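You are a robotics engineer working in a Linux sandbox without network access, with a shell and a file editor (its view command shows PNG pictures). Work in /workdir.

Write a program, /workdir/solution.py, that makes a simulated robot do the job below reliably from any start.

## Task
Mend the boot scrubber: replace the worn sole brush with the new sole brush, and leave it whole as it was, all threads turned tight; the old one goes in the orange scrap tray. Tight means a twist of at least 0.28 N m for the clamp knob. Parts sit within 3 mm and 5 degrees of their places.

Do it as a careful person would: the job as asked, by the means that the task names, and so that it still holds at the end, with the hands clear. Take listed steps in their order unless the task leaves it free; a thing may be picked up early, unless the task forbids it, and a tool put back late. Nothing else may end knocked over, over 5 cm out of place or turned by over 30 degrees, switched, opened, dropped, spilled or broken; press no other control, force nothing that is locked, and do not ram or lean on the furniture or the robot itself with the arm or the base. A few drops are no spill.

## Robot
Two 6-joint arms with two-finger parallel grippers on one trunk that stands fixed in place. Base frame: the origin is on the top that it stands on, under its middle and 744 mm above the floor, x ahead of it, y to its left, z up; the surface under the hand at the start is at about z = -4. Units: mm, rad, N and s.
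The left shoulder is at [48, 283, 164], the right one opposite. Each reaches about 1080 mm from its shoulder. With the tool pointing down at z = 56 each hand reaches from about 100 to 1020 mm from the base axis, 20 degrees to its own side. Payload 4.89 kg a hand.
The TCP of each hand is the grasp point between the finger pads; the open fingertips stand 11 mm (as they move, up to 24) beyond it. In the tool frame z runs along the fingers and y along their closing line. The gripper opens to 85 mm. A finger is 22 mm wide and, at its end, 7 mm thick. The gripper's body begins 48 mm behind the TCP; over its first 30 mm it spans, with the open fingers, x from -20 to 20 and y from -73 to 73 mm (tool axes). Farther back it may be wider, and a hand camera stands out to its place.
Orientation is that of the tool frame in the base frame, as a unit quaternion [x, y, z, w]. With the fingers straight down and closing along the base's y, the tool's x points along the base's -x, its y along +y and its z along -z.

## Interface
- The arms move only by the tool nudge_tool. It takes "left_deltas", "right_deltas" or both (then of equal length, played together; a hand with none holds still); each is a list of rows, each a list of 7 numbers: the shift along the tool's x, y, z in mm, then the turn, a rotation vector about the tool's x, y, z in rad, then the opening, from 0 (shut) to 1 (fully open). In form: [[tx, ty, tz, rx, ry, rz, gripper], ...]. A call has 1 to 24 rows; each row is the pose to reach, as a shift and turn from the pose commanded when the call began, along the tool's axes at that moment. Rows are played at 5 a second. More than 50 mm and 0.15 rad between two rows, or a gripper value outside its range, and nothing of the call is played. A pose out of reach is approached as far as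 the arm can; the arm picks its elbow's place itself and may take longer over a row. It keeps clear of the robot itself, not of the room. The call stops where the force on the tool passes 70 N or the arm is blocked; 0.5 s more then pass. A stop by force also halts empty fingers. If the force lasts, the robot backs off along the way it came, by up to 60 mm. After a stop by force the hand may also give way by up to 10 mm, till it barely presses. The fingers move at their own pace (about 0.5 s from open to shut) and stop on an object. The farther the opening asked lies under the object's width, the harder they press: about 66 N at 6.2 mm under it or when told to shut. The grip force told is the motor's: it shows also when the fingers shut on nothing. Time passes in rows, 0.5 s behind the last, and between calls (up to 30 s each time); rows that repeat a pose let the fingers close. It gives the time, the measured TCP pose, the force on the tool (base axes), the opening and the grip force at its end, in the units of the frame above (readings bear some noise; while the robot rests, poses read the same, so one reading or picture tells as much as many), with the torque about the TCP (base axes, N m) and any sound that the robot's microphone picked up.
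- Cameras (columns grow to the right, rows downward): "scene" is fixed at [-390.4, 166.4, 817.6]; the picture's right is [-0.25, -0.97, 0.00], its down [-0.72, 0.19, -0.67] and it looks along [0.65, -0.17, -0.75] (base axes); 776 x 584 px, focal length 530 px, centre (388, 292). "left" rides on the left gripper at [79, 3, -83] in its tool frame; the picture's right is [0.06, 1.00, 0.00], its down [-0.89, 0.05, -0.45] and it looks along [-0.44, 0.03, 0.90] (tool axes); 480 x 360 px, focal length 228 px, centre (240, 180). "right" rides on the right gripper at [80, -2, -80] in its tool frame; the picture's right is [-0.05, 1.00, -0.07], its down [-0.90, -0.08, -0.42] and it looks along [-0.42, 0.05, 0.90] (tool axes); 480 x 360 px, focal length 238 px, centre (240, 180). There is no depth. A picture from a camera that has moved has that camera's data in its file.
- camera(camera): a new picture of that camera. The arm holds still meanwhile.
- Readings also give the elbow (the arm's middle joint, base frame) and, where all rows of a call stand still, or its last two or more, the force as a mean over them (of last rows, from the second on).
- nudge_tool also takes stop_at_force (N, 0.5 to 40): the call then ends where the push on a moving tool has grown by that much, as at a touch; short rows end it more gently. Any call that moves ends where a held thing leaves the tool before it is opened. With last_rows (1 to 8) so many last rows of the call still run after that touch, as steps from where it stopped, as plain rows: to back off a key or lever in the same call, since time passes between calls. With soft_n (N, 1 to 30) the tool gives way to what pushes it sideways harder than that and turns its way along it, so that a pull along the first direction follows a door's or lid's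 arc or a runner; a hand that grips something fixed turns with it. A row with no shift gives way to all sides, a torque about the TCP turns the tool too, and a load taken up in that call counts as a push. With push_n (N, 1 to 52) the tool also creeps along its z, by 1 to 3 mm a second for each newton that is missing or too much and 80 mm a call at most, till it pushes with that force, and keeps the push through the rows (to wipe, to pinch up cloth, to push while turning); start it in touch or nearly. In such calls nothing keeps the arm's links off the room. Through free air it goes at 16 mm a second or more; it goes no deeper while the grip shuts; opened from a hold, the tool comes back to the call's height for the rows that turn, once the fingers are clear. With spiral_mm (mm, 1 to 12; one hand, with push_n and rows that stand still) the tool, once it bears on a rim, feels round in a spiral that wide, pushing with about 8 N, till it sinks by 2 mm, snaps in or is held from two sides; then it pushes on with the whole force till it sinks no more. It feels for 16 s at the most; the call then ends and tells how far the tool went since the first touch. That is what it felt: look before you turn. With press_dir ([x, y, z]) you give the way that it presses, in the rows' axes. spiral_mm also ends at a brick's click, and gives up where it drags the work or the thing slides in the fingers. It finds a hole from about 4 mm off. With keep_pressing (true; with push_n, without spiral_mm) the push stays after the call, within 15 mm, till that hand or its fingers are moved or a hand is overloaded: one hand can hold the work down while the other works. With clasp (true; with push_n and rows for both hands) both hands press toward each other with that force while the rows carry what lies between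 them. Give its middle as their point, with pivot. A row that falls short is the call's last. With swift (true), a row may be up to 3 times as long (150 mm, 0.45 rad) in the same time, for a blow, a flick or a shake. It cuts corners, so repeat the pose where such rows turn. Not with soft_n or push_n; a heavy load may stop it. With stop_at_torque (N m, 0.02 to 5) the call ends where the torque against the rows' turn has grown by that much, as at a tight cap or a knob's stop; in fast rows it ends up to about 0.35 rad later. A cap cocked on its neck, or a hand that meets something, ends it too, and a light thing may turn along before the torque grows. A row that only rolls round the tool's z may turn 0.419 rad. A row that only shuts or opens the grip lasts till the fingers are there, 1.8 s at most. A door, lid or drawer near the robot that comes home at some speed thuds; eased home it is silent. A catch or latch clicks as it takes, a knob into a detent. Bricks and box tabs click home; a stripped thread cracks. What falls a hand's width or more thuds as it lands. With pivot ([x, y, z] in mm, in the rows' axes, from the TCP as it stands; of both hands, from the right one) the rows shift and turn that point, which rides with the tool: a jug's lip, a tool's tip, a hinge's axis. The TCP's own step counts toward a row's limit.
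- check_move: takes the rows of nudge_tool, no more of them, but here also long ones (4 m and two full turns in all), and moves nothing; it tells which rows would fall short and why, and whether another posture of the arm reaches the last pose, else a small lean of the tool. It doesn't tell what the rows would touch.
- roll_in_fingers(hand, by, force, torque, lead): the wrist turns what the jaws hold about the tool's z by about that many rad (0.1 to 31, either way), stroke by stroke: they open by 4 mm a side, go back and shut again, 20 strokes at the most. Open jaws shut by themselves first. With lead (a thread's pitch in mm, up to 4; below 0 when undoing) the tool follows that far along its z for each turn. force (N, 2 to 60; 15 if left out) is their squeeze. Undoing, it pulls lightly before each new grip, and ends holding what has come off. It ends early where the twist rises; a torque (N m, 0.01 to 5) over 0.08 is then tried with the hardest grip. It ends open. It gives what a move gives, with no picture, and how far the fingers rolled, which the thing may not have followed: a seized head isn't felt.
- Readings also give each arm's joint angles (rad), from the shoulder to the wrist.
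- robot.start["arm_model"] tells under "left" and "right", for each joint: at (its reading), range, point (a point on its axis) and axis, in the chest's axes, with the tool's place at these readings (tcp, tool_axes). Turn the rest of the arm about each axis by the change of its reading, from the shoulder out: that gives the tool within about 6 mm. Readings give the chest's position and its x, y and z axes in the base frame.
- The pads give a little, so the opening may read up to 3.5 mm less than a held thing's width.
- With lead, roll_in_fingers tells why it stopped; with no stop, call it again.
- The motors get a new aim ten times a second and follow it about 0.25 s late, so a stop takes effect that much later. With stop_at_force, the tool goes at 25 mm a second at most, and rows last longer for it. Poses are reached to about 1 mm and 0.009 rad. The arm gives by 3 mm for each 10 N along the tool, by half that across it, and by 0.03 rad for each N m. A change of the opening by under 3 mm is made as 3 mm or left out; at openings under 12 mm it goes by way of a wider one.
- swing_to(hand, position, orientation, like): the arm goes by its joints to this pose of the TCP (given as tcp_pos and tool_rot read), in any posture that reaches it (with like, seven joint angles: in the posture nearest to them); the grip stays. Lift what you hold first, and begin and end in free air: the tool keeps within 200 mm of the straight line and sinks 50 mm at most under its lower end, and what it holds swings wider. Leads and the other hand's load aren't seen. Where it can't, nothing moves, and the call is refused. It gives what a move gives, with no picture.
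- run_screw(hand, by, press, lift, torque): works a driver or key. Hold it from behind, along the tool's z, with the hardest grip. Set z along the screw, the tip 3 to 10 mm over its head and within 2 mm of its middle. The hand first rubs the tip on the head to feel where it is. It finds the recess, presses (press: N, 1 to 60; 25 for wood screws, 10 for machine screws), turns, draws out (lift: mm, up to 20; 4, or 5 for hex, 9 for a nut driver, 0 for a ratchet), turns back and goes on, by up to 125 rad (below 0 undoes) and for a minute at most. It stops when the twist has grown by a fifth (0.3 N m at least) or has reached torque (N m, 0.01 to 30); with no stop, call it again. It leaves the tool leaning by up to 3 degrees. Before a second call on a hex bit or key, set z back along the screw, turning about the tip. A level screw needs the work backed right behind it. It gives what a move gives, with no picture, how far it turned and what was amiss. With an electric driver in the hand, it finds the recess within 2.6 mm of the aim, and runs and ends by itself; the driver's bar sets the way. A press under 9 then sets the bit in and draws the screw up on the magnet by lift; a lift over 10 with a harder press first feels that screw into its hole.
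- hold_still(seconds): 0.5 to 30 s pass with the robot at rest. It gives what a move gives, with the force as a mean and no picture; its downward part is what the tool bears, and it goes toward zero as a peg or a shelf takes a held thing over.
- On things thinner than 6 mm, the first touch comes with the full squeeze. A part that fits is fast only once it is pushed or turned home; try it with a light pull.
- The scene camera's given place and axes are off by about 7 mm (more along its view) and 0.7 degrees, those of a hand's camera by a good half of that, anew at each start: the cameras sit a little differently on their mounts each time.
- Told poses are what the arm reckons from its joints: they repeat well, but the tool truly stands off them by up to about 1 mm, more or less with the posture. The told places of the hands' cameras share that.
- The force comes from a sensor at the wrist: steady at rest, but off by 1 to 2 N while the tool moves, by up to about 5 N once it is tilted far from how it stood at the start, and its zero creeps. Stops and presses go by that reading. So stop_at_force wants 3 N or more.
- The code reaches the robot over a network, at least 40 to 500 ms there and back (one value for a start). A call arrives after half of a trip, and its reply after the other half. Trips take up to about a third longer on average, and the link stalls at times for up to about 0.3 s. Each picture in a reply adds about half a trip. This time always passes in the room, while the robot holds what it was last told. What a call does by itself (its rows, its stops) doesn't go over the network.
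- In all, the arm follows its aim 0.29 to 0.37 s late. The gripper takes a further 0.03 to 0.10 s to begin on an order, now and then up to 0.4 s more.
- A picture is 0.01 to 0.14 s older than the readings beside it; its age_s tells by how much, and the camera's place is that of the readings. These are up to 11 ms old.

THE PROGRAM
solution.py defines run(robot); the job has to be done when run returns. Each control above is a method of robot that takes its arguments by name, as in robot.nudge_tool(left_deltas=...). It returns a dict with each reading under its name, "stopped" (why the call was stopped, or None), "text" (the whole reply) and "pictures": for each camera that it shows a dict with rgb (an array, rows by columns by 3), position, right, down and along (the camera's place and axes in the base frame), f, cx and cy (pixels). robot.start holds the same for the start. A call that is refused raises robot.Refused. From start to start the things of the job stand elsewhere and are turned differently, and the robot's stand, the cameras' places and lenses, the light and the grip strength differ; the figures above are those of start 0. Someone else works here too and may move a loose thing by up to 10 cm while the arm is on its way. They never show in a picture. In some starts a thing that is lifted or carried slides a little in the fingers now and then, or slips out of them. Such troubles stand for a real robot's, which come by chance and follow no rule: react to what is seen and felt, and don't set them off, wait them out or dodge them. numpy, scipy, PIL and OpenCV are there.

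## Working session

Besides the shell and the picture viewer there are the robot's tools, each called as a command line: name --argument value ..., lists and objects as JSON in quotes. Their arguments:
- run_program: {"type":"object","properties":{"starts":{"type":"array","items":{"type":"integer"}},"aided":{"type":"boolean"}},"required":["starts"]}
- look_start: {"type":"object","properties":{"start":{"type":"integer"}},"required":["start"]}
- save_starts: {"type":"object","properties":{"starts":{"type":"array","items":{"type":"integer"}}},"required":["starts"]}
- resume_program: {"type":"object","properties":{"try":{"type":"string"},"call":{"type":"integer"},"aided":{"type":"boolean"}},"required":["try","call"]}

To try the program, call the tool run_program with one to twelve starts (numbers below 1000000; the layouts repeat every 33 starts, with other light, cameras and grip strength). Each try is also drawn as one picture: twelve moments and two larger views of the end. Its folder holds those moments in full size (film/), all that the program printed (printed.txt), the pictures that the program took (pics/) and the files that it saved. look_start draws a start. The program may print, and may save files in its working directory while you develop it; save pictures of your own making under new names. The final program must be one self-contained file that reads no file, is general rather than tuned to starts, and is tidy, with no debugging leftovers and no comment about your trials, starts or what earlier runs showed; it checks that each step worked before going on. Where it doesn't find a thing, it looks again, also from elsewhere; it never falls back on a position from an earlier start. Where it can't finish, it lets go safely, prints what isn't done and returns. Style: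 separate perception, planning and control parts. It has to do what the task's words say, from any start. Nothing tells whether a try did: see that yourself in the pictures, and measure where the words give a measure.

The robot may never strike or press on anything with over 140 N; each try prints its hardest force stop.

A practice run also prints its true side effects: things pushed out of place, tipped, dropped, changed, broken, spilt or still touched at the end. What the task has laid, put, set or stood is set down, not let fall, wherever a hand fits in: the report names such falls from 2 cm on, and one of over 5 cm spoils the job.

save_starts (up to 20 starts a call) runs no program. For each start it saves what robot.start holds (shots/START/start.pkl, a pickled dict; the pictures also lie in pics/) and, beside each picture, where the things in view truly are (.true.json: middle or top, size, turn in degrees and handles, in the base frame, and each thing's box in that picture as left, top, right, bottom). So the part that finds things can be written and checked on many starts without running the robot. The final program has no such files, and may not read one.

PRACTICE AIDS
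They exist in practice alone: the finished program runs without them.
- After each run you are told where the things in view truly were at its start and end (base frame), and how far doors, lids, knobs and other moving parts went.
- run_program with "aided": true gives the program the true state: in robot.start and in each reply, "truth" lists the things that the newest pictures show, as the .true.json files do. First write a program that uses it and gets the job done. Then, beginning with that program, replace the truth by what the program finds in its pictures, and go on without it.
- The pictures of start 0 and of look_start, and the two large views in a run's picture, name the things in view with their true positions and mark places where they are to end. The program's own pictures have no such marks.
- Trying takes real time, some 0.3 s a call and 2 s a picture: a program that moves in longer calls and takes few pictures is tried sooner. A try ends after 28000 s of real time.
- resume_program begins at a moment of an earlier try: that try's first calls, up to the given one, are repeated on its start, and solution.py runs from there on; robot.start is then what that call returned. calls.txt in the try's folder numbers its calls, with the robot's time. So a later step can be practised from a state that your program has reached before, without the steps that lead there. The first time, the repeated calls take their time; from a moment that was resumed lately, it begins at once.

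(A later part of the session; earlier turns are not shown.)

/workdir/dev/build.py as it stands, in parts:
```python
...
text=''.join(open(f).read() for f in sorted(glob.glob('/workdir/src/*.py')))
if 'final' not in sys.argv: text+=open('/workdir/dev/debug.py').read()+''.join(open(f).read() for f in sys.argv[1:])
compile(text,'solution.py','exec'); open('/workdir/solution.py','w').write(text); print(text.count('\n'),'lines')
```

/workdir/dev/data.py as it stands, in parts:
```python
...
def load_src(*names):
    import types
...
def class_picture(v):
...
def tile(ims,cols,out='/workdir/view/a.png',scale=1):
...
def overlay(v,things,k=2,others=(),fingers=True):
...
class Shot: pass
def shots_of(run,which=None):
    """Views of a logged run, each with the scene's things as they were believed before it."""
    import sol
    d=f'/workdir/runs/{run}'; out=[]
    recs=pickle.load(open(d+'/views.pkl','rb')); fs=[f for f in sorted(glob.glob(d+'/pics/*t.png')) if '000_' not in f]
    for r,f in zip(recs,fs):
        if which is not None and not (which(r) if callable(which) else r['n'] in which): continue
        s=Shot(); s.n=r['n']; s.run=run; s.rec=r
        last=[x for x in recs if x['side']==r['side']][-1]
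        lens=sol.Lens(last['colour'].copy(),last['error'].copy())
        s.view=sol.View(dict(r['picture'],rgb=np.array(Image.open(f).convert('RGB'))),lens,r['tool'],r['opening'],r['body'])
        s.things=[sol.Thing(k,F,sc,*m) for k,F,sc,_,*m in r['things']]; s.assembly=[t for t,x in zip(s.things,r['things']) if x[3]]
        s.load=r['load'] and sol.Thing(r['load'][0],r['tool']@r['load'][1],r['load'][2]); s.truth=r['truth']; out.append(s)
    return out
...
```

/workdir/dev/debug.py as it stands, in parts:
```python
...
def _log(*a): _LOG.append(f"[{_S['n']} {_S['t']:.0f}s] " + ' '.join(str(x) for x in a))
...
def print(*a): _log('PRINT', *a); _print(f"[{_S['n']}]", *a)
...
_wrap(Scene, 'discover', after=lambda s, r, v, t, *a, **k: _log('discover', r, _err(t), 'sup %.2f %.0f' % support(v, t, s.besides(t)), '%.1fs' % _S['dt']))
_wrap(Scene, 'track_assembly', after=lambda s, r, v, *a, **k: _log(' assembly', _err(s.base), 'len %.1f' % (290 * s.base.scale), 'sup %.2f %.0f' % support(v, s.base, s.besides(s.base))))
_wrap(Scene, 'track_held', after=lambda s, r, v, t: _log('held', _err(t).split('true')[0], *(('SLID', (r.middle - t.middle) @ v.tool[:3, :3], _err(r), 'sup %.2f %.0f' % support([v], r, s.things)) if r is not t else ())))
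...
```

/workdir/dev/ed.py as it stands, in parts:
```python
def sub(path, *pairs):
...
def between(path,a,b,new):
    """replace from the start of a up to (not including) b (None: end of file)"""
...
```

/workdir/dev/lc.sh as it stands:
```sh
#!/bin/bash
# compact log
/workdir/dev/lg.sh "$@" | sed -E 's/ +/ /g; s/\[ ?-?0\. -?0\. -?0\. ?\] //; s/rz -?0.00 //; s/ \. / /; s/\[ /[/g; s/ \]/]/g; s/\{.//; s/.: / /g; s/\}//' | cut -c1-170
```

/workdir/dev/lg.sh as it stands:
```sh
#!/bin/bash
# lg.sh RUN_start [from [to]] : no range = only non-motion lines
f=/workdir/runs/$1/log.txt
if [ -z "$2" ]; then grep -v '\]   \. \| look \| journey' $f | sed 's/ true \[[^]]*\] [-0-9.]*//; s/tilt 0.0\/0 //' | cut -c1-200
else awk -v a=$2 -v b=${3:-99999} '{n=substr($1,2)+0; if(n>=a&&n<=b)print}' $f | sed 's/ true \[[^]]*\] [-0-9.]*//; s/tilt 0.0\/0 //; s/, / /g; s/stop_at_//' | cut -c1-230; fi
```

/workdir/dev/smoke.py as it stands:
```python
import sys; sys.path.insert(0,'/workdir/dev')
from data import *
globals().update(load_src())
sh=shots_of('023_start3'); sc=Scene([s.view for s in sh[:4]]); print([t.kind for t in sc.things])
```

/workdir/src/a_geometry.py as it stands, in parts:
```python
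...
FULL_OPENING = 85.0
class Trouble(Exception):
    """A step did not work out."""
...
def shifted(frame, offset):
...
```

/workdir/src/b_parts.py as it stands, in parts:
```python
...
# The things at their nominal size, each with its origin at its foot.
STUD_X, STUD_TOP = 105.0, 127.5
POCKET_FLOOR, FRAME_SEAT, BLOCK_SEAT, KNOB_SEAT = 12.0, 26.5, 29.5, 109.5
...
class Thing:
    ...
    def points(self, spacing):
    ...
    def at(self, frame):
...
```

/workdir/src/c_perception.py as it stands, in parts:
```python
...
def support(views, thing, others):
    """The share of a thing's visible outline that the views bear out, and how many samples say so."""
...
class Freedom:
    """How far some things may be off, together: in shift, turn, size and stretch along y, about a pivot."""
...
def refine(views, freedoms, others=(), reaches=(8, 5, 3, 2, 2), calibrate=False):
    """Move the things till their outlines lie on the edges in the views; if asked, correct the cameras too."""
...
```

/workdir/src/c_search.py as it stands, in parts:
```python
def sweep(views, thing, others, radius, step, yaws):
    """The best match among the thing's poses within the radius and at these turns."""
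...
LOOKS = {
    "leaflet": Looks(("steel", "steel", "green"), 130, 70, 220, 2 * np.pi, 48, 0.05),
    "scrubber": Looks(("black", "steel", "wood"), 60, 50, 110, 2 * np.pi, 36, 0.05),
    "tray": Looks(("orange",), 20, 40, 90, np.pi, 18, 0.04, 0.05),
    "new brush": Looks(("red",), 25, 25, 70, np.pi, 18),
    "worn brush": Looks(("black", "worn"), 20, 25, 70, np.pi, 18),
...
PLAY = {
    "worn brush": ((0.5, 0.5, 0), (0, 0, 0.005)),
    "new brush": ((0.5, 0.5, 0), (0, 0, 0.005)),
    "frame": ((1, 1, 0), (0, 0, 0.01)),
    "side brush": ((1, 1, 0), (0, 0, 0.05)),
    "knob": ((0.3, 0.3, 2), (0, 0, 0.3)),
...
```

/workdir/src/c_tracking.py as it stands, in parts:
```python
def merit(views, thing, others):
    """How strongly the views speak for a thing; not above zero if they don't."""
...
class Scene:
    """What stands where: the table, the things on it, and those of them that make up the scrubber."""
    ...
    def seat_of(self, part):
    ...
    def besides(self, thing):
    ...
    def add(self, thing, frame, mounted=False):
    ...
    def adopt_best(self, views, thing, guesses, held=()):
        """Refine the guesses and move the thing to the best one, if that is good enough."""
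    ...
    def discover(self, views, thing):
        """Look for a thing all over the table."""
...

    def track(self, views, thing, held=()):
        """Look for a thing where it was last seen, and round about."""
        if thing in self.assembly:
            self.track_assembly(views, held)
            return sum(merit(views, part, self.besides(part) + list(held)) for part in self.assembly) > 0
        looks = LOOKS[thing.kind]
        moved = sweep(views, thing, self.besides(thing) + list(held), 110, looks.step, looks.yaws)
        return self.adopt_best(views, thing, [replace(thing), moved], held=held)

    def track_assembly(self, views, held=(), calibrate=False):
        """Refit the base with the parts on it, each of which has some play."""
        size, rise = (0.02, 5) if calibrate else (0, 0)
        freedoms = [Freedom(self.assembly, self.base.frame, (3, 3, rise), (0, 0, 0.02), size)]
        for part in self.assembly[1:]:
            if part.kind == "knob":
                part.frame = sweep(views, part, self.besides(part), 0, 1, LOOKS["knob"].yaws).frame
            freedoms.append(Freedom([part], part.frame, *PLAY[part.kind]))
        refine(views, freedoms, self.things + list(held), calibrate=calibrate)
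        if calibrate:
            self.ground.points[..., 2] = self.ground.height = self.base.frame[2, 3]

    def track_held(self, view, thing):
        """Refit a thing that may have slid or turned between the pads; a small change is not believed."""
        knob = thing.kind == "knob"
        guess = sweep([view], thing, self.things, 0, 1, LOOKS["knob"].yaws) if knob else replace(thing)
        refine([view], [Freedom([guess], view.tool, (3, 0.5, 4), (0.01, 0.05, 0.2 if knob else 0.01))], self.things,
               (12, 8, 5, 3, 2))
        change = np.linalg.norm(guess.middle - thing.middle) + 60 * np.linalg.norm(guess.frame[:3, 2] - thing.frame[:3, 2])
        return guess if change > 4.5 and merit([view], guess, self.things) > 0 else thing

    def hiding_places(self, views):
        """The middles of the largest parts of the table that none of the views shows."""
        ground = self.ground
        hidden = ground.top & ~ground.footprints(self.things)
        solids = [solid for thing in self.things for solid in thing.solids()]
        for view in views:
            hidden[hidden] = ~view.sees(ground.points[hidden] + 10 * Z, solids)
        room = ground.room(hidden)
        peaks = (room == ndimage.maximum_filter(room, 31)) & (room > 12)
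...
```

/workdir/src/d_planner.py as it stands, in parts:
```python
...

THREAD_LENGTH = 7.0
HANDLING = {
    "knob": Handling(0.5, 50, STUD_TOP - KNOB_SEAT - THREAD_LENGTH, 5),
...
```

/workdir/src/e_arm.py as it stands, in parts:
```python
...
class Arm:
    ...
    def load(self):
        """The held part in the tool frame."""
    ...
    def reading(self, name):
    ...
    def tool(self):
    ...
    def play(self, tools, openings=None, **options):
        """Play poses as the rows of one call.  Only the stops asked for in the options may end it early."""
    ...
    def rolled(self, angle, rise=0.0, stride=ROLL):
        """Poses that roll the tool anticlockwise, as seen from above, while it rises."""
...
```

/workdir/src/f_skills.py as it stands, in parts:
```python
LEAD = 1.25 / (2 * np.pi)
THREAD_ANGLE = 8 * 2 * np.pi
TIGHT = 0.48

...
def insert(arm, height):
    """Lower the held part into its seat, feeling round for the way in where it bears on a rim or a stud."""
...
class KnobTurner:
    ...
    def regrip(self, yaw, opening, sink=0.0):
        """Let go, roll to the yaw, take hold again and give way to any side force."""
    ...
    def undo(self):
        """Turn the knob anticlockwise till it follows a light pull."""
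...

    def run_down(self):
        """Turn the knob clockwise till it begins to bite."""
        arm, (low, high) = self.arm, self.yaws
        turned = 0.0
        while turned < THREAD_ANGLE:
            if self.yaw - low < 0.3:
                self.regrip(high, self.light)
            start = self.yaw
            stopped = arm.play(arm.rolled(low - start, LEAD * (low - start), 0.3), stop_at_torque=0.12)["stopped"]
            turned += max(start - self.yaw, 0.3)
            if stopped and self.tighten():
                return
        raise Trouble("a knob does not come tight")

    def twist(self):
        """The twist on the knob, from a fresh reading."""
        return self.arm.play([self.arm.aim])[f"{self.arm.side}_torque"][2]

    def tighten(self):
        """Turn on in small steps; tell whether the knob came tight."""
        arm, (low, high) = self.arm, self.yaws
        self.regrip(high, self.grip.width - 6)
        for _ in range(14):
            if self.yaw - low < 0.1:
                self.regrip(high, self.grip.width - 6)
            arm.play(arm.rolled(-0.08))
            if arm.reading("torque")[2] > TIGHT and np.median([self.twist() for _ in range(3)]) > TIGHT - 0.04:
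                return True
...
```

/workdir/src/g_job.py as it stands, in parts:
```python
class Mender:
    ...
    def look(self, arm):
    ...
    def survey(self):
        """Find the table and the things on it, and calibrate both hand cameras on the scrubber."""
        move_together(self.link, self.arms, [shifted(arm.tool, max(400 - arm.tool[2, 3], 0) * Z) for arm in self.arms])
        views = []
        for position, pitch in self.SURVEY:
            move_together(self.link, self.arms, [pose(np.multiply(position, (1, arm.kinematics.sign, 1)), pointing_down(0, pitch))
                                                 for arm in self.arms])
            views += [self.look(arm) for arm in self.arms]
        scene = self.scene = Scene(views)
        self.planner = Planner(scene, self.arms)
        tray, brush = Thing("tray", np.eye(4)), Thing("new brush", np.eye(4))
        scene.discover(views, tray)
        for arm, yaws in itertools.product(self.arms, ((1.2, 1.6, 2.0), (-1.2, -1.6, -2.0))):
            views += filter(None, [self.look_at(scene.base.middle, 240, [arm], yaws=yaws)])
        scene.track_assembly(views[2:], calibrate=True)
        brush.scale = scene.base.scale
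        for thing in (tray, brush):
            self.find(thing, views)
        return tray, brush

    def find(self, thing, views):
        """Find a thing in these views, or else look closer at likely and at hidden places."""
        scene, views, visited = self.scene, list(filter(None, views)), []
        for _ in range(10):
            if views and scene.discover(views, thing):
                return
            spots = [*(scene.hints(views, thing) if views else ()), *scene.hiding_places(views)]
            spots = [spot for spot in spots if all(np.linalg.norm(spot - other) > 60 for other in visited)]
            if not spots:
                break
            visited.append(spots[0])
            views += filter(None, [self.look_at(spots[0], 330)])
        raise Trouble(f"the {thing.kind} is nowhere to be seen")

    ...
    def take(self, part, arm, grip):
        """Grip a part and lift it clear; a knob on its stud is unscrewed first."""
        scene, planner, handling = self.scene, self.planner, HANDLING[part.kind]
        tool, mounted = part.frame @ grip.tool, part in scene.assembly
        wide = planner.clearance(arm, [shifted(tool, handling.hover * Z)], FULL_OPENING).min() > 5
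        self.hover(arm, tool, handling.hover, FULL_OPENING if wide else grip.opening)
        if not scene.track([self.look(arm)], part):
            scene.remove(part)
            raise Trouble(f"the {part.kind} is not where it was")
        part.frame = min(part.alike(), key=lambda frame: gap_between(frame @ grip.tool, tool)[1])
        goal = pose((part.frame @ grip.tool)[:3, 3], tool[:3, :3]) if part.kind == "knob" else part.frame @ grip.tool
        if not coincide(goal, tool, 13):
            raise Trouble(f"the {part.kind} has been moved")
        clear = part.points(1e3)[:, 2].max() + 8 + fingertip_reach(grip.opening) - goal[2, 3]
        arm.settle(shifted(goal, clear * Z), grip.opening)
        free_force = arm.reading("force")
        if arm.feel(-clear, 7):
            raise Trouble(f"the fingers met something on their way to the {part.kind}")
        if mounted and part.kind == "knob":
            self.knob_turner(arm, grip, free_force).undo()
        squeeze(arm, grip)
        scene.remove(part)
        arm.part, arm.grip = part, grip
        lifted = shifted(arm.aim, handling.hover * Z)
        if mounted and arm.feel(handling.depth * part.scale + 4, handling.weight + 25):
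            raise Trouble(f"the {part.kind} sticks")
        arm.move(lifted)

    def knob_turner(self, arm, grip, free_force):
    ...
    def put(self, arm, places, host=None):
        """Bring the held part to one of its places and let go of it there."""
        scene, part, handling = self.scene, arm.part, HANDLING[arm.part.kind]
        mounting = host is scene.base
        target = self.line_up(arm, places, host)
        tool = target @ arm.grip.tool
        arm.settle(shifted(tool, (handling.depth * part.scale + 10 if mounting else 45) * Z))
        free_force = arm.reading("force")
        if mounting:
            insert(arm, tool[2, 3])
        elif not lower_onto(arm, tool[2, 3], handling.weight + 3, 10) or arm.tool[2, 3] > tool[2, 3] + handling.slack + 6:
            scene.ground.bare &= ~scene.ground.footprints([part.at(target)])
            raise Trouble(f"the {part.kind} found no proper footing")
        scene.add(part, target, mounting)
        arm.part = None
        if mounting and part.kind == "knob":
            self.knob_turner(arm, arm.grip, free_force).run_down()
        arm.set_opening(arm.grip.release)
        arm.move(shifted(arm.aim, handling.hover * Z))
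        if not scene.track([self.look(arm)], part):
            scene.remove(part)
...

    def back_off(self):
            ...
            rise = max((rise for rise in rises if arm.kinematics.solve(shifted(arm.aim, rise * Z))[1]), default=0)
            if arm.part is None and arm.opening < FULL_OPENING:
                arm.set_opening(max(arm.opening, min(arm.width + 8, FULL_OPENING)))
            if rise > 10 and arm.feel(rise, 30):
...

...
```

```bash
cd /workdir
grep -a "rz 0.08 g\|torque" runs/025_start3/log.txt | awk '{n=substr($1,2); match($0,/T \[[^]]*\]/); t=substr($0,RSTART+3,RLENGTH-4); split(t,a,", "); s=($0~/stopped/)?"S":""; k=($0~/stop_at_torque/)?" | " n " run" s:""; printf "%s %s", k, a[3]}'; echo; dev/lc.sh 025_start1 304 350 | grep -v "journey\|look" | sed 's/ T \[.*\] w/ w/' | cut -c1-130
```

```text
 | 269 run 0.02 | 271 run 0.02 | 273 run 0.03 | 275 run 0.01 | 277 run 0.01 | 279 run 0.03 | 281 run 0.01 | 283 run 0.02 | 285 runS -0.27 0.01 0.41 0.27 0.58 | 311 run 0.02 | 313 run 0.02 | 315 run 0.02 | 317 run 0.02 | 319 run 0.01 | 321 run -0.01 | 323 run 0.01 | 325 run 0.02 | 327 runS -0.32 0.15 0.41 0.63 0.71 0.91 0.98
[304 722s] r 1 [-0.8 0.8 29.] g 0 -> [255.3 -167.6 168.1] F [-0.5 0.1 0.3] w 40.7 83.6 
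[305 723s] r 1 [-0.3 -0.5 -0.2] g 0 -> [255.2 -167.7 167.9] F [-0.2 0.1 0.4] w 40.7 83.6 
[306 724s] r 1 [-0.4 -0.6 -0.4] g 0 -> [256.7 -167.5 169.0] F [-0.3 -0.2 0.2] w 40.7 83.7 
[307 725s] r 1 [0. 0. 2.] g 0 force 7.5 -> [256.7 -167.7 166.7] F [-0.1 -0.2 0.2] w 40.7 83.7 
[308 727s] r 7 [0. 0. 13.] g 0 force 5.5 -> [256.0 -167.5 158.2] F [-0.8 0.1 -0.3] w 40.7 83.7 stopped in row 7 (right hand the fo
[309 745s] r 2 g 0 push_n 7.5 'spiral_mm 6 -> [254.5 -178.4 148.0] F [0.07 1.48 5.94] w 40.7 84.0 the right tool went since the fi
[310 746s] r 5 [0.1 -0.1 9.3] g 0 force 5.5 -> [254.4 -178.4 148.1] F [-0.2 1.2 0.3] w 40.7 84.2 stopped in row 3 (right hand the 
[310 746s] PRINT Trying agai there is no room to turn the knob.
[311 748s] l 2 g 56 -> [356.2 360.2 400.3] F [0.07 -0.81 -0.07] w 55.5 0.0 
[312 749s] r 2 g 49 -> [254.4 -178.4 148.0] F [-0.17 0.17 -0.17] w 49.2 0.0 
[313 754s] r 21 [-1.1 0.7 -100.] g 49 force 30 -> [253.9 -178.6 248.0] F [0.1 -0.3 -0.6] w 49.2 0.0 
[313 754s] PLAN knob ('right' array([0. 0. 28.5]) 'cost 0' 'to' array([255.9 -167.5 118.2])) 0.1s
[314 755s] l 1 [1.2 -1.7 0.3] g 56 -> [354.5 360.4 400.5] F [0.1 -0.6 -0.2] w 55.5 0.1 
[315 758s] r 8 [-10.4 0.8 51.4] rz 1.06 g 85 -> [255.6 -167.9 196.5] F [0.0 0.5 0.6] w 85.1 0.2 
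[316 758s] assembly base err [0.1 -0.3 0.2] yaw 0.4 len 304.2 sup 0.99 70
[316 758s] track True knob err [-2.4 0.2 2.7] yaw 15.6 sup 0.65 37
[317 760s] r 1 [6.8 -9.5 22.1] g 54 -> [251.9 -177.9 174.9] F [0.1 0.0 0.2] w 54.4 0.0 
[318 761s] r 1 [0.5 -0.8 0.5] g 54 -> [251.9 -179.2 174.2] F [0.1 0.0 0.5] w 54.4 0.2 
[319 763s] r 5 [0. -0. 24.8] g 54 force 7 -> [251.3 -179.6 149.7] F [0.1 0.1 0.2] w 54.4 0.1 
[320 767s] r 12 rz 2.62 g 0 -> [252.4 -180.6 149.7] F [2.02 -1.64 0.72] w 40.7 84.6 
[321 769s] r 8 [-0. -0. -3.2] rz -1.00 g 0 -> [253.8 -180.4 152.2] F [8.08 -5.15 -2.22] w 40.3 79.8 
[322 771s] r 2 [0. -0. -4.] g 0 force 4 -> [253.8 -180.5 156.3] F [10.4 -3.6 -3.7] w 40.3 79.3 
[323 772s] r 2 g 0 -> [253.8 -180.5 156.6] F [10.11 -3.67 -3.21] w 40.3 79.7 
[324 773s] r 4 [0. -0. -15.5] g 0 force 25.5 -> [251.4 -179.4 172.1] F [0.0 0.0 -0.4] w 40.3 80.3 
[325 774s] r 2 [0. -0. -34.5] g 0 -> [251.5 -179.6 206.5] F [-0.1 -0.1 -0.5] w 40.3 79.8 
[326 778s] r 15 [-1.1 2.5 10.] rz -1.64 g 0 -> [254.3 -180.2 196.4] F [-0.2 -0.3 0.1] w 40.3 80.2 
[327 778s] held knob err [2.3 0.8 3.5] yaw 19.2 tilt 0.1/0 SLID [1.8 -0.2 2.2] knob err [0.6 0.1 1.3] yaw -0.5 tilt 3.1/0 sup 0.87
[327 778s] assembly base err [-0.1 -0.3 0.2] yaw 0.4 len 304.2 sup 1.00 81
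[327 778s] track True base err [-0.1 -0.3 0.2] yaw 0.4 sup 1.00 81
[328 780s] r 1 [-0.7 1.4 25.9] g 0 -> [254.5 -178.2 171.0] F [0.3 -0.5 0.7] w 40.3 79.7 
[329 781s] r 1 [0.1 -0.5 0.5] g 0 -> [255.1 -178.6 169.8] F [0.4 -0.2 0.2] w 40.3 79.9 
[330 782s] r 1 [0.5 -0. -0.8] g 0 -> [253.9 -178.7 170.8] F [0.2 -0.4 0.5] w 40.3 80.1 
[331 785s] r 8 [0.8 0.2 15.] g 0 force 5.5 -> [254.4 -178.9 155.9] F [0.2 -1.0 0.2] w 40.3 79.4 
[332 786s] r 8 [0.8 0.2 14.5] g 0 force 5.5 -> [254.7 -178.3 150.5] F [0.4 0.1 0.8] w 40.3 79.2 stopped in row 5 (right hand the f
[333 788s] r 2 [0. 0. 0.1] rz 0.53 g 0 torque 0.12 -> [254.7 -179.2 150.2] F [2.6 -2.0 1.0] w 40.3 79.3 
[334 791s] r 11 rz -2.40 g 36 -> [252.7 -179.5 150.1] F [-3.32 -0.68 1.38] w 41.1 38.9 
[335 792s] r 1 [-0.2 0.4 -0.] g 36 -> [252.7 -179.5 150.1] F [-2.7 -3.1 1.6] w 41.1 38.8 
[336 796s] r 8 [0. 0. 0.5] rz 2.40 g 36 torque 0.12 -> [252.2 -178.7 149.3] F [-3.3 2.0 0.3] w 40.3 35.1 
[337 799s] r 11 rz -2.40 g 36 -> [253.0 -179.6 150.2] F [-1.8 -2.16 1.16] w 41.1 41.3 
[338 802s] r 8 [0. -0. 0.5] rz 2.40 g 36 torque 0.12 -> [252.1 -178.7 149.3] F [-5.1 2.1 0.2] w 40.7 40.1 
[339 806s] r 11 rz -2.40 g 36 -> [252.6 -179.3 149.0] F [-3.01 -0.99 1.02] w 40.0 31.5 
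[340 810s] r 8 [-0. 0. 0.5] rz 2.40 g 36 torque 0.12 -> [252.4 -178.8 148.9] F [-4.8 2.1 1.9] w 39.6 30.3 
[341 814s] r 11 rz -2.40 g 36 -> [252.8 -179.2 149.0] F [-3.43 -1.31 1.42] w 41.1 41.0 
[342 815s] r 1 [-0.1 0.4 -0.] g 36 -> [252.8 -179.2 149.0] F [-5.5 -0.7 2.1] w 41.1 40.8 
[343 819s] r 8 [-0. 0. 0.5] rz 2.40 g 36 torque 0.12 -> [252.6 -178.8 147.8] F [-1.3 5.1 0.3] w 40.7 38.5 
[344 823s] r 11 rz -2.40 g 36 -> [252.9 -179.9 148.7] F [-1.61 -1.64 0.99] w 40.7 40.8 
[345 827s] r 8 [-0. 0. 0.5] rz 2.40 g 36 torque 0.12 -> [251.6 -178.5 148.2] F [-5.2 2.2 1.3] w 40.3 39.0 
[346 831s] r 11 rz -2.40 g 36 -> [252.8 -179.4 148.2] F [-2.14 -1.77 0.65] w 40.7 33.1 
[347 834s] r 8 [-0. 0. 0.5] rz 2.40 g 36 torque 0.12 -> [252.9 -179.0 146.8] F [-1.1 4.3 0.4] w 40.0 28.9 
[348 838s] r 11 rz -2.40 g 36 -> [252.5 -179.2 147.7] F [-1.05 -1.6 0.73] w 41.1 41.5 
[349 842s] r 8 [0. 0. 0.5] rz 2.40 g 36 torque 0.12 -> [252.4 -178.8 146.5] F [-4.5 1.1 2.0] w 40.7 39.5 
[350 846s] r 11 rz -2.40 g 36 -> [253.2 -179.6 146.4] F [-1.43 -1.98 0.87] w 40.3 32.2 
```

```bash
cd /workdir && cat > dev/ov.py <<'E'
"""python3 dev/ov.py RUN_startN n1 n2 ... : overlays of believed things before the picture"""
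import sys; sys.path.insert(0,'/workdir/dev')
from data import *
globals().update(load_src())
ims=[]; run=None
for a in sys.argv[1:]:
    if '_' in a: run=a; continue
    s=shots_of(run,[int(a.rstrip('c'))])[0]
    ims.append(cv2.resize(class_picture(s.view),None,fx=1.5,fy=1.5) if a.endswith('c') else overlay(s.view,[t for t in s.things if t.kind not in('mast',)]+([s.load] if s.load else []),k=1.5))
tile(ims,min(2,len(ims)))
E
python3 dev/ov.py 025_start1 189 209; dev/lc.sh 025_start2 128 170 | grep -v "journey\|look" | sed 's/ T \[.*\] w/ w/' | cut -c1-140 | head -42
```

```text
[128 316s] l 9 [0. 0. 18.] g 0 force 8.5 -> [298.9 466.3 84.1] F [0.1 0.2 -2.8] w 35.5 90.4 stopped in row 7 (left hand the force on th
[129 317s] l 2 g 42 -> [299.0 466.2 84.1] F [0.32 0.41 -0.45] w 43.3 0.4 
[130 319s] l 5 [-0.2 -0.5 -125.] g 42 -> [299.6 465.1 209.3] F [0.2 0.4 -1.0] w 43.3 0.1 
[131 319s] track True side brush err [0.9 1. 1.2] yaw -0.6 sup 0.94 76
[131 319s] PLAN frame ('right' array([0. -64. 32.2]) 'cost 0' 'to' array([375. -425. -0.2])) 0.4s
[132 323s] l 8 [-55.1 -106.9 -190.4] rz 0.99 g 42 -> [356.4 359.1 399.2] F [0.5 0.7 -1.2] w 43.3 0.2 
[133 326s] r 11 [-182.6 318.7 208.3] rz -0.78 g 85 -> [188.1 -31.5 192.5] F [-0.3 -0.2 0.4] w 85.0 0.0 
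[134 326s] assembly base err [0.8 -0.3 1.3] yaw 0.1 len 270.9 sup 0.90 99
[134 326s] track True frame err [1.2 -2.3 1.4] yaw 0.0 sup 0.87 207
[135 328s] r 4 [2.2 -1.1 104.3] rz 0.01 g 16 -> [189.9 -34.4 88.1] F [-0.3 0.4 0.7] w 16.4 0.1 
[136 328s] r 1 [-0.8 -0.6 -0.1] g 16 -> [189.9 -33.1 88.5] F [-0.4 0.2 0.3] w 16.4 0.0 
[137 329s] r 1 [0.5 -0.4 0.3] g 16 -> [191.0 -33.1 88.1] F [-0.3 0.4 0.7] w 16.4 0.4 
[138 331s] r 7 [-0. 0. 31.5] g 16 force 7 -> [190.7 -33.0 56.2] F [0.0 0.1 0.6] w 16.4 0.0 
[139 333s] r 2 g 0 -> [190.4 -33.1 56.2] F [-0.65 0.06 1.06] w 2.7 85.8 
[140 335s] r 20 [-0. 0. -98.3] g 0 force 28.5 -> [190.6 -32.8 92.5] F [-0.6 0.0 0.3] w 0.0 67.4 stopped in row 8 (right hand the held thing
[140 335s] PRINT Trying agai the frame slipped out of the fingers.
[141 336s] l 2 g 51 -> [356.3 359.2 399.3] F [-0.21 0.2 -0.55] w 51.1 0.0 
[142 338s] r 2 g 8 -> [190.6 -32.8 92.4] F [-0.59 0.07 0.28] w 8.2 0.1 
[143 342s] r 21 [-0.3 -0.3 -101.8] g 8 force 30 -> [190.7 -32.7 194.2] F [-0.7 -0.2 0.2] w 8.2 0.0 
[144 346s] r 12 [-0.1 -0.2 -58.2] g 8 force 30 -> [190.2 -33.1 252.5] F [-0.8 0.6 -0.3] w 8.2 0.0 
[145 347s] l 1 [2.2 -1. -0.7] g 51 -> [354.7 360.4 400.1] F [0.6 0.1 -1.0] w 51.1 0.1 
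[146 349s] r 8 [-15.4 -86.9 19.8] rz 0.98 g 85 -> [272.3 -0.4 233.1] F [-1.0 -0.2 0.1] w 85.0 0.1 
[147 349s] discover False frame err [0.4 -1.2 37.3] yaw 0.3 tilt 0.2/0 sup 0.22 251 0.1s
[148 354s] r 16 [-0.3 -536.6 0.2] rz 0.77 g 85 -> [652.1 -379.9 233.1] F [0.2 -0.4 0.0] w 85.0 0.0 
[149 354s] discover False frame err [0.4 -1.2 37.3] yaw 0.3 tilt 0.2/0 sup 0.22 251 0.1s
[150 357s] r 9 [326.4 -129.4 66.2] rz 0.77 g 85 -> [319.9 -509.1 232.7] F [-0.4 -0.9 0.5] w 85.0 0.1 
[151 357s] discover True frame err [-285.5 -599.9 -23.3] yaw -176.5 sup 0.75 27 6.4s
[151 357s] PLAN frame ('right' array([-7. -64. 34.4]) 'cost 120' 'to' array([425. -425. -0.2])) 0.4s
[152 369s] r 21 [55.3 -233.1 58.7] rz 2.68 g 85 -> [107.9 -627.4 185.9] F [0.1 -1.0 0.6] w 85.0 0.1 
[153 372s] r 8 [-74.1 12.5 29.3] rz 0.97 g 85 -> [31.8 -609.3 169.0] F [0.1 -0.8 0.4] w 85.0 0.0 
[154 372s] track False frame err [-285.5 -599.9 -23.3] yaw -176.5 sup 0.15 187
[154 372s] PRINT Trying agai the frame is not where it was.
[155 374s] l 2 g 59 -> [353.8 359.9 400.0] F [0.6 0.15 -0.14] w 59.3 0.0 
[156 379s] r 18 [-26.9 -0.1 -85.9] g 85 force 30 -> [31.6 -609.6 259.1] F [-0.3 -0.6 0.0] w 85.0 0.1 
[157 380s] l 1 [0.3 0.7 -0.] g 59 -> [354.7 360.6 400.1] F [0.5 0.3 -0.7] w 59.3 0.1 
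[158 383s] r 13 [-5.4 91.2 28.8] rz -1.33 g 85 -> [-60.6 -618.6 233.7] F [-0.1 0.7 0.7] w 85.0 0.0 
[159 383s] discover False frame err [-285.5 -599.9 -23.3] yaw -176.5 sup 0.01 222 1.8s
[160 390s] r 21 [316.7 -153.1 64.9] rz -2.41 g 85 -> [263.1 -466.0 231.8] F [-0.6 -0.3 0.5] w 85.0 0.1 
[161 395s] r 21 [311.7 36.2 50.6] rz -2.41 g 85 -> [43.9 -235.6 231.0] F [-0.2 1.1 0.2] w 85.0 0.1 
[162 398s] r 12 [86.8 159.6 13.6] rz -1.37 g 85 -> [-97.6 -349.5 232.3] F [0.1 1.3 0.6] w 85.0 0.1 
[163 398s] discover False frame err [-285.5 -599.9 -23.3] yaw -176.5 sup 0.01 222 4.2s
[164 406s] r 7 [-50.9 -269.4 -10.3] rz 0.77 g 85 -> [-149.2 -79.8 231.2] F [-0.4 0.8 0.4] w 85.0 0.0 
```

View /workdir/view/a.png

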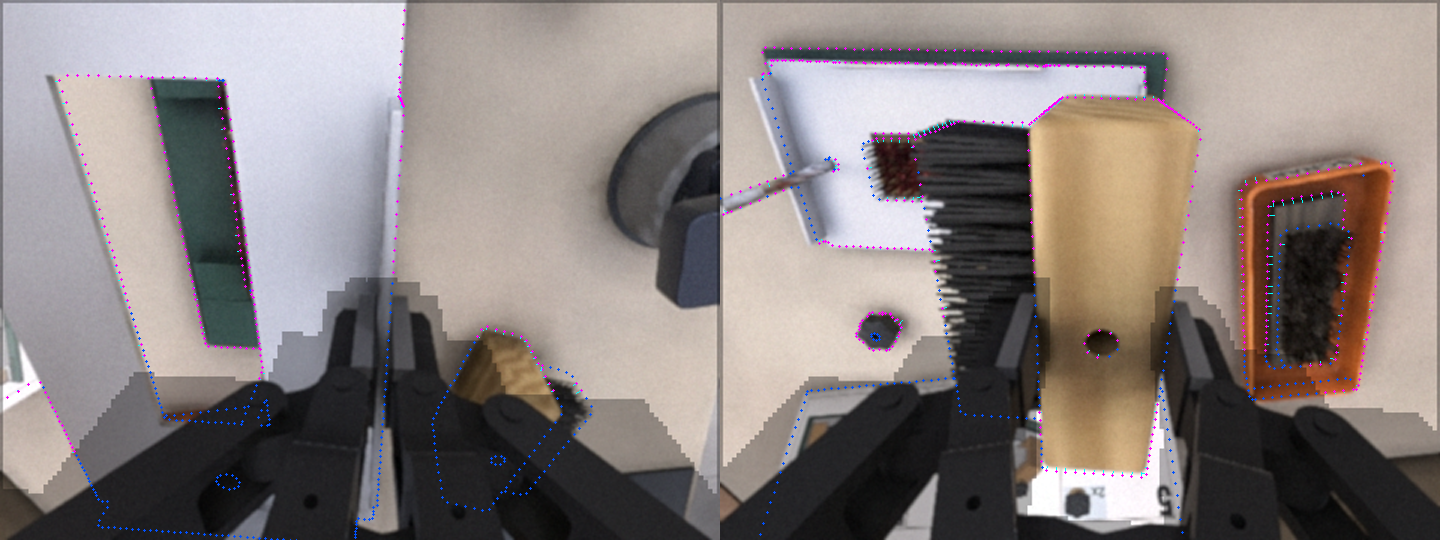

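```bash
cd /workdir && awk '{n=substr($1,2)+0; if(n>=158&&n<=180)print}' runs/025_start3/log.txt | grep -v "journey\|look" | sed -E 's/ T \[.*\] w/ w/; s/ +/ /g' | cut -c1-170
```

```text
[158 395s] . l 8 [-9.2 0. 35.8] rz -0.00 g 0 {'stop_at_force': 7.5} -> [319.9, 182.6, 28.5] F [1.0, -0.2, -0.8] w 54.8 44.2 
[159 398s] . l 10 [-4.5 0. 17.4] rz -0.00 g 0 {'stop_at_force': 5.5} -> [321.2, 182.7, 20.7] F [1.2, -0.7, 1.1] w 54.8 43.4 stopped in row 8 (left hand): the force on th
[160 399s] . l 2 [-0. 0. 0.] rz 0.00 g 62 -> [320.1, 182.3, 20.4] F [2.01, -0.03, 0.25] w 62.4 0.1 
[161 401s] . l 4 [ 24.5 -0.1 -97. ] rz 0.00 g 62 -> [320.5, 182.7, 120.6] F [1.5, 0.3, 0.2] w 62.4 0.0 
[162 401s] track True worn brush err [-0.3 0.1 -1.6] yaw -0.1 tilt 0.0/0 true [318.0, 184.0, 16.0] -23.0 sup 0.95 111
[162 401s] PLAN new brush ('left', array([-4.9, 0. , 24.5]), 'cost 0', 'to', array([155. , -42.9, 4.1])) 0.4s
[163 407s] . l 21 [ 17.1 -376.7 -85.2] rz 2.24 g 85 -> [179.2, -166.6, 207.7] F [0.0, 0.6, 0.6] w 85.2 0.1 
[164 410s] . l 9 [-209. 10.8 58.2] rz 0.82 g 85 -> [7.8, -264.4, 116.5] F [-0.1, 1.0, 1.3] w 85.2 0.0 
[165 410s] track True new brush err [ 0.1 0.7 -0.6] yaw 0.4 tilt 0.0/0 true [12.0, -265.0, 12.0] -22.0 sup 0.90 127
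[166 412s] . l 3 [-15.7 -1.6 58.1] rz -0.00 g 68 -> [7.5, -262.7, 56.6] F [-0.4, 0.5, 0.4] w 68.4 0.0 
[167 414s] . l 9 [-10. 0. 39.1] rz 0.00 g 68 {'stop_at_force': 7} -> [7.4, -262.9, 51.2] F [-0.3, 1.7, 2.3] w 68.4 0.7 stopped in row 4 (left hand): the force on th
[167 414s] PRINT Trying again: the fingers met something on their way to the new brush.
[168 415s] . l 2 [ 0. 0. -0.] rz 0.00 g 76 -> [7.5, -262.9, 51.3] F [-0.34, 1.32, 1.38] w 76.4 0.0 
[169 420s] . l 21 [ 25.8 -0.5 -101.8] rz 0.00 g 76 {'stop_at_force': 30} -> [7.8, -262.3, 156.2] F [-0.1, 0.8, -0.1] w 76.4 0.1 
[170 425s] . l 19 [ 23.3 -0.4 -92.1] rz 0.00 g 76 {'stop_at_force': 30} -> [8.3, -261.5, 251.1] F [-0.7, 1.1, 0.0] w 76.4 0.1 
[171 426s] . r 2 [-0. 0. 0.] rz -0.00 g 56 -> [149.2, -739.3, 599.5] F [0.02, 0.27, -0.08] w 56.4 0.0 
[171 426s] PLAN new brush ('left', array([-4.9, 0. , 24.5]), 'cost 0', 'to', array([155. , -42.9, 4.1])) 0.4s
[172 428s] . r 1 [ 1.2 0.6 -0.5] rz 0.01 g 56 -> [149.2, -738.1, 599.6] F [0.2, 0.4, -0.1] w 56.4 0.0 
[173 430s] . l 4 [-33.2 0.1 131.1] rz -0.00 g 85 -> [8.1, -261.6, 115.5] F [-0.5, 0.7, 0.4] w 85.2 0.2 
[174 430s] track True new brush err [-0.1 1.4 -0.6] yaw -0.3 tilt 0.0/0 true [69.0, -239.0, 12.0] -22.0 sup 0.87 102
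[174 430s] PRINT Trying again: the new brush has been moved.
[175 436s] . l 21 [ 26.2 0.5 -101.7] rz 0.00 g 85 {'stop_at_force': 30} -> [8.3, -261.5, 221.0] F [-0.2, 0.9, 0.8] w 85.2 0.2 
[176 437s] . l 5 [ 6.2 0.1 -24.2] rz 0.00 g 85 {'stop_at_force': 30} -> [8.3, -261.5, 245.6] F [0.0, 0.7, 0.9] w 85.2 0.2 
[177 439s] . r 2 [-0. -0. 0.] rz -0.00 g 64 -> [148.5, -738.2, 600.2] F [0.0, 0.24, 0.0] w 64.4 0.1 
[177 439s] PLAN new brush ('left', array([ 4.9, 0. , 24.5]), 'cost 0', 'to', array([155. , -42.9, 4.1])) 0.2s
[178 440s] . r 1 [ 0.6 -0.4 -0.3] rz 0.01 g 64 -> [148.5, -738.2, 600.2] F [-0.1, 0.2, -0.1] w 64.4 0.0 
[179 445s] . l 21 [ 15.7 -37. 118.5] rz -2.52 g 85 -> [62.7, -244.3, 135.1] F [1.0, 0.3, 1.0] w 85.2 0.0 
[180 447s] . l 5 [-4.9 12.4 17.1] rz -0.56 g 85 -> [73.8, -239.6, 116.1] F [1.1, 0.2, 0.4] w 85.2 0.0 
```

```bash
cd /workdir && cat > dev/t13.py <<'E'
import sys; sys.path.insert(0,'/workdir/dev')
from data import *
globals().update(load_src()); np.set_printoptions(precision=1,suppress=True)
import copy
for run in sys.argv[1:]:
    out=[]
    for s in shots_of(run,lambda r:r['load']):
        out.append('%s %.2f/%.0f'%(s.load.kind[:2],*support([s.view],s.load,s.things)))
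    print(run,' '.join(out))
E
python3 dev/t13.py 025_start1 025_start3 025_start6
```

```text
025_start1 kn 0.63/27 kn 0.52/36 si 0.93/104 si 0.87/125 fr 0.74/116 wo 0.75/71 ne 0.89/77 fr 0.86/133 si 0.88/126 si 0.92/100 kn 0.90/27 kn 0.73/22 kn 0.33/26
025_start3 kn 0.55/40 kn 0.62/32 si 0.92/108 si 0.68/127 fr 0.49/144 wo 0.73/80 wo 0.59/78 ne 0.84/87 fr 0.79/127 si 0.89/125 si 0.95/115 kn 0.74/34 kn 0.50/28
025_start6 kn 0.62/38 kn 0.04/31 si 0.02/112 si 0.05/108 fr 0.02/120 wo 0.01/71 ne 0.00/71 fr 0.01/127 si 0.03/110 si 0.01/112 kn 0.02/35 kn 0.00/34
```

```bash
cd /workdir && ls runs/025_start6/pics | grep png | tr '\n' ' ' | cut -c1-400; ls runs/025_start6/pics | wc -l; python3 -c "
import pickle; print(len(pickle.load(open('runs/025_start6/views.pkl','rb'))))"; du -sh runs; df -h /workdir | tail -1
```

```text
000_left.png 000_right.png 000_scene.png 003_left.png 005_right.png 007_left.png 008_right.png 012_left.png 015_left.png 019_right.png 022_right.png 025_right.png 066_right.png 073_right.png 076_right.png 1029_right.png 108_right.png 116_right.png 118_right.png 127_right.png 136_right.png 139_left.png 147_left.png 156_left.png 158_left.png 171_left.png 179_left.png 184_right.png 191_right.png 200_
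94
44
477M	runs
/dev/vda        252G  2.1G   80G   3% /
```

```bash
cd /workdir && python3 - <<'E'
import sys; sys.path.insert(0,'dev')
from ed import *
sub('/workdir/dev/data.py',"""recs=pickle.load(open(d+'/views.pkl','rb')); fs=[f for f in sorted(glob.glob(d+'/pics/*t.png')) if '000_' not in f]""","""recs=pickle.load(open(d+'/views.pkl','rb')); fs=[f for f in sorted(glob.glob(d+'/pics/*t.png'),key=lambda f:int(f.split('/')[-1].split('_')[0])) if '/000_' not in f]""")
between('f_skills.py','    def run_down(',None,'''    def run_down(self):
        """Turn the knob clockwise with a light grip till it begins to bite, and tighten it."""
        arm, (low, high) = self.arm, self.yaws
        turned = 0.0
        while turned < THREAD_ANGLE:
            self.regrip(high, self.light)
            stopped = arm.play(arm.rolled(low - high, LEAD * (low - high), 0.3), stop_at_torque=0.15)["stopped"]
            turned += high - low
            if stopped and self.tighten():
                return
        raise Trouble("a knob does not come tight")

    def tighten(self):
        """Turn on in small steps with the hardest grip; tell whether the twist twice showed the knob to be tight."""
        arm, (low, high) = self.arm, self.yaws
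        twists = []
        for step in range(20):
            if step == 0 or self.yaw - low < 0.1:
                self.regrip(min(high, self.yaw + 1.6), 0.0)
            arm.play(arm.rolled(-0.07))
            twists.append(arm.reading("torque")[2])
            if np.sum(np.array(twists[-3:]) > TIGHT) >= 2:
                return True
        return False


''')
sub('f_skills.py','TIGHT = 0.48','TIGHT = 0.55','THREAD_ANGLE = 8 * 2 * np.pi','THREAD_ANGLE = 8 * 2 * np.pi','        while turned < THREAD_ANGLE:','        while turned < 1.5 * THREAD_ANGLE:')
between('c_tracking.py','    def track(self','    def track_held(','''    def track(self, views, thing, held=()):
        """Look for a thing where it was last seen, and round about."""
        if thing in self.assembly:
            return self.track_assembly(views, held)
        looks = LOOKS[thing.kind]
        moved = sweep(views, thing, self.besides(thing) + list(held), 110, looks.step, looks.yaws)
        return self.adopt_best(views, thing, [replace(thing), moved], held=held)

    def move_assembly(self, motion):
        for part in self.assembly:
            part.frame = motion @ part.frame

    def refit_assembly(self, views, held=(), reaches=(8, 5, 3, 2, 2), calibrate=False):
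        """Refit the base with the parts on it, each of which has some play."""
        size, rise = (0.02, 5) if calibrate else (0, 0)
        freedoms = [Freedom(self.assembly, self.base.frame, (reaches[0] / 2, reaches[0] / 2, rise), (0, 0, reaches[0] / 400), size)]
        for part in self.assembly[1:]:
            if part.kind == "knob":
                part.frame = sweep(views, part, self.besides(part), 0, 1, LOOKS["knob"].yaws).frame
            freedoms.append(Freedom([part], part.frame, *PLAY[part.kind]))
        refine(views, freedoms, self.things + list(held), reaches, calibrate)
        self.ground.points[..., 2] = self.ground.height = self.base.frame[2, 3]

    def track_assembly(self, views, held=()):
        """Refit the scrubber close by, or farther off where the views speak clearly for that."""
        known, fits = [part.frame for part in self.assembly], []
        for reaches, doubt in (((3, 2, 2), 0), ((8, 5, 3, 2, 2), 12), ((20, 14, 8, 5, 3, 2), 20)):
            self.refit_assembly(views, held, reaches)
            evidence = sum(max(merit(views, part, self.besides(part) + list(held)), 0) for part in self.assembly)
            fits.append((evidence - doubt, [part.frame for part in self.assembly]))
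            for part, part.frame in zip(self.assembly, known):
                pass
        evidence, frames = max(fits + [(0, known)], key=lambda fit: fit[0] - 1e-6 * (fit[1] is not known))
        for part, frame in zip(self.assembly, frames):
            part.frame = frame
        return evidence > 0

''')
between('c_tracking.py','    def track_assembly(','    def track_held(','''    def track_assembly(self, views, held=()):
        """Refit the scrubber close by, or farther off where the views speak clearly for that."""
        best = known = [part.frame for part in self.assembly]
        most = 0
        for reaches, doubt in (((3, 2, 2), 0), ((8, 5, 3, 2, 2), 12), ((20, 14, 8, 5, 3, 2), 20)):
            self.set_assembly(known)
            self.refit_assembly(views, held, reaches)
            evidence = sum(max(merit(views, part, self.besides(part) + list(held)), 0) for part in self.assembly) - doubt
            if evidence > most:
                most, best = evidence, [part.frame for part in self.assembly]
        self.set_assembly(best)
        return most > 0

    def reseat(self, views, part):
        """See whether a lost part has fallen onto its seat."""
        if part.seat is None or any(part.seat[2, 3] < other.seat[2, 3] for other in self.assembly[1:]):
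            return False
        guess = part.at(shifted(self.seat_of(part), THREAD_LENGTH * (part.kind == "knob") * Z))
        if not self.adopt_best(views, part, [guess.turned(yaw) for yaw in ((0, 0.5) if part.kind == "knob" else (0,))]):
            return False
        self.add(part, part.frame, mounted=True)
        return True

''')
sub('c_tracking.py','''    def move_assembly(self, motion):
        for part in self.assembly:
            part.frame = motion @ part.frame
''','''    def set_assembly(self, frames):
        for part, frame in zip(self.assembly, frames):
            part.frame = frame
''')
sub('d_planner.py','THREAD_LENGTH = 7.0\n','')
sub('b_parts.py','STUD_X, STUD_TOP = 105.0, 127.5','STUD_X, STUD_TOP, THREAD_LENGTH = 105.0, 127.5, 7.0')
sub('g_job.py','scene.track_assembly(views[2:], calibrate=True)','scene.refit_assembly(views[2:], calibrate=True)',
'if views and scene.discover(views, thing):','if views and (scene.reseat(views, thing) or scene.discover(views, thing)):',
'''            self.knob_turner(arm, grip, free_force).undo()
''','''            self.knob_turner(arm, grip, free_force).undo()
        elif not mounted:
            seen = part.middle
            scene.track([self.look(arm)], part)
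            if np.linalg.norm(part.middle - seen) > 6:
                raise Trouble(f"the {part.kind} has been moved")
''','''            insert(arm, tool[2, 3])
''','''            insert(arm, tool[2, 3])
            offset = (arm.tool - tool)[:3, 3] * (1, 1, 0)
            if np.linalg.norm(offset) > 4:
                scene.set_assembly([shifted(other.frame, offset) for other in scene.assembly])
                target = shifted(target, offset)
''','''            if arm.part is None and arm.opening < FULL_OPENING:
''','''            if rise > 10 and arm.part is None:
''')
sub('/workdir/dev/debug.py',"_log(' assembly', _err","_log(' assembly', r, _err")
E
python3 dev/build.py && python3 dev/smoke.py && python3 dev/sim.py 023_start10 && cat > dev/t13.py <<'E'
import sys; sys.path.insert(0,'/workdir/dev')
from data import *
globals().update(load_src()); np.set_printoptions(precision=1,suppress=True)
import time
def scene_of(s):
    sc=Scene.__new__(Scene); sc.things=s.things; sc.assembly=s.assembly; sc.base=next(t for t in s.things if t.kind=='base')
    sc.ground=Shot(); sc.ground.points=np.zeros((1,1,3)); return sc
if __name__=='__main__':
  for run in sys.argv[1:]:
    out=[]
    for s in shots_of(run,lambda r:r['things'] and r['n']>25):
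        sc=scene_of(s); tr=[t for t in s.truth if t['name']=='scrubber base']
        if not tr or np.linalg.norm(s.view.tool[:2,3]-sc.base.frame[:2,3])>125: continue
        e0=np.linalg.norm((sc.base.middle-tr[0]['centre'])[:2]); t=time.time(); r=sc.track_assembly([s.view],[s.load] if s.load else [])
        out.append('%d%s %.1f>%.1f%s'%(s.n,s.load.kind[0] if s.load else '',e0,np.linalg.norm((sc.base.middle-tr[0]['centre'])[:2]),'' if r else '!'))
    print(run,', '.join(out),'%.1fs'%(time.time()-t))
E
python3 dev/t13.py 025_start1 025_start3 025_start6 025_start2
```

```text
1723 lines
['mast', 'leaflet', 'base', 'worn brush', 'frame', 'side brush', 'side brush', 'knob', 'knob']
023_start10 OK   717 rows 10s kn:r (5.6) kn:l (5.6) si:r si:r fr:l wo:r ne:l200 fr:l si:r si:r kn:l (5.6) kn:r (5.6)
025_start1 53 0.5>0.8, 86 0.8>1.1, 107 1.2>0.2, 126 0.1>0.6, 145 0.8>0.8, 169n 0.8>0.7, 177 0.7>0.8, 189f 0.8>1.9, 198 2.1>0.5, 209s 0.5>0.3, 218 7.9>0.7, 227s 0.7>0.1, 237 1.1>1.0, 245k 1.0>0.4, 293 1.1>0.6, 303k 0.7>1.5, 316 11.7>0.3, 327k 0.3>0.4, 390 1.0>0.9 1.6s
025_start3 53 1.2>0.6, 87 0.6>0.7, 105 0.7>0.7, 125 0.7>1.0, 145 1.1>2.1, 187n 2.1>0.3, 197 0.4>1.5, 205f 1.6>2.8, 216 3.0>1.6, 226s 1.3>0.4, 235 0.3>0.7, 244s 0.7>0.7, 253 0.7>0.8, 263k 0.8>1.0, 296 1.0>1.8, 307k 1.9>0.6, 349 0.8>0.5 1.7s
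025_start6 56 0.8>0.9, 91 1.3>1.7, 110 1.7>0.7, 127 0.7>1.7, 150 1.7>0.7, 177n 0.7>1.1, 185 1.1>1.4, 196f 1.4>2.3, 205 2.4>1.3, 216s 1.2>1.3, 223 1.4>1.3, 235s 1.3>1.6, 242 1.6>1.7, 250k 1.7>1.4, 887 1.4>1.3, 897k 1.3>0.8, 968 0.9>1.0 1.6s
025_start2 58 0.7>0.8, 94 0.9>0.4, 114 0.4>0.4, 134 0.4>0.8, 147 0.8>1.8 0.4s
```

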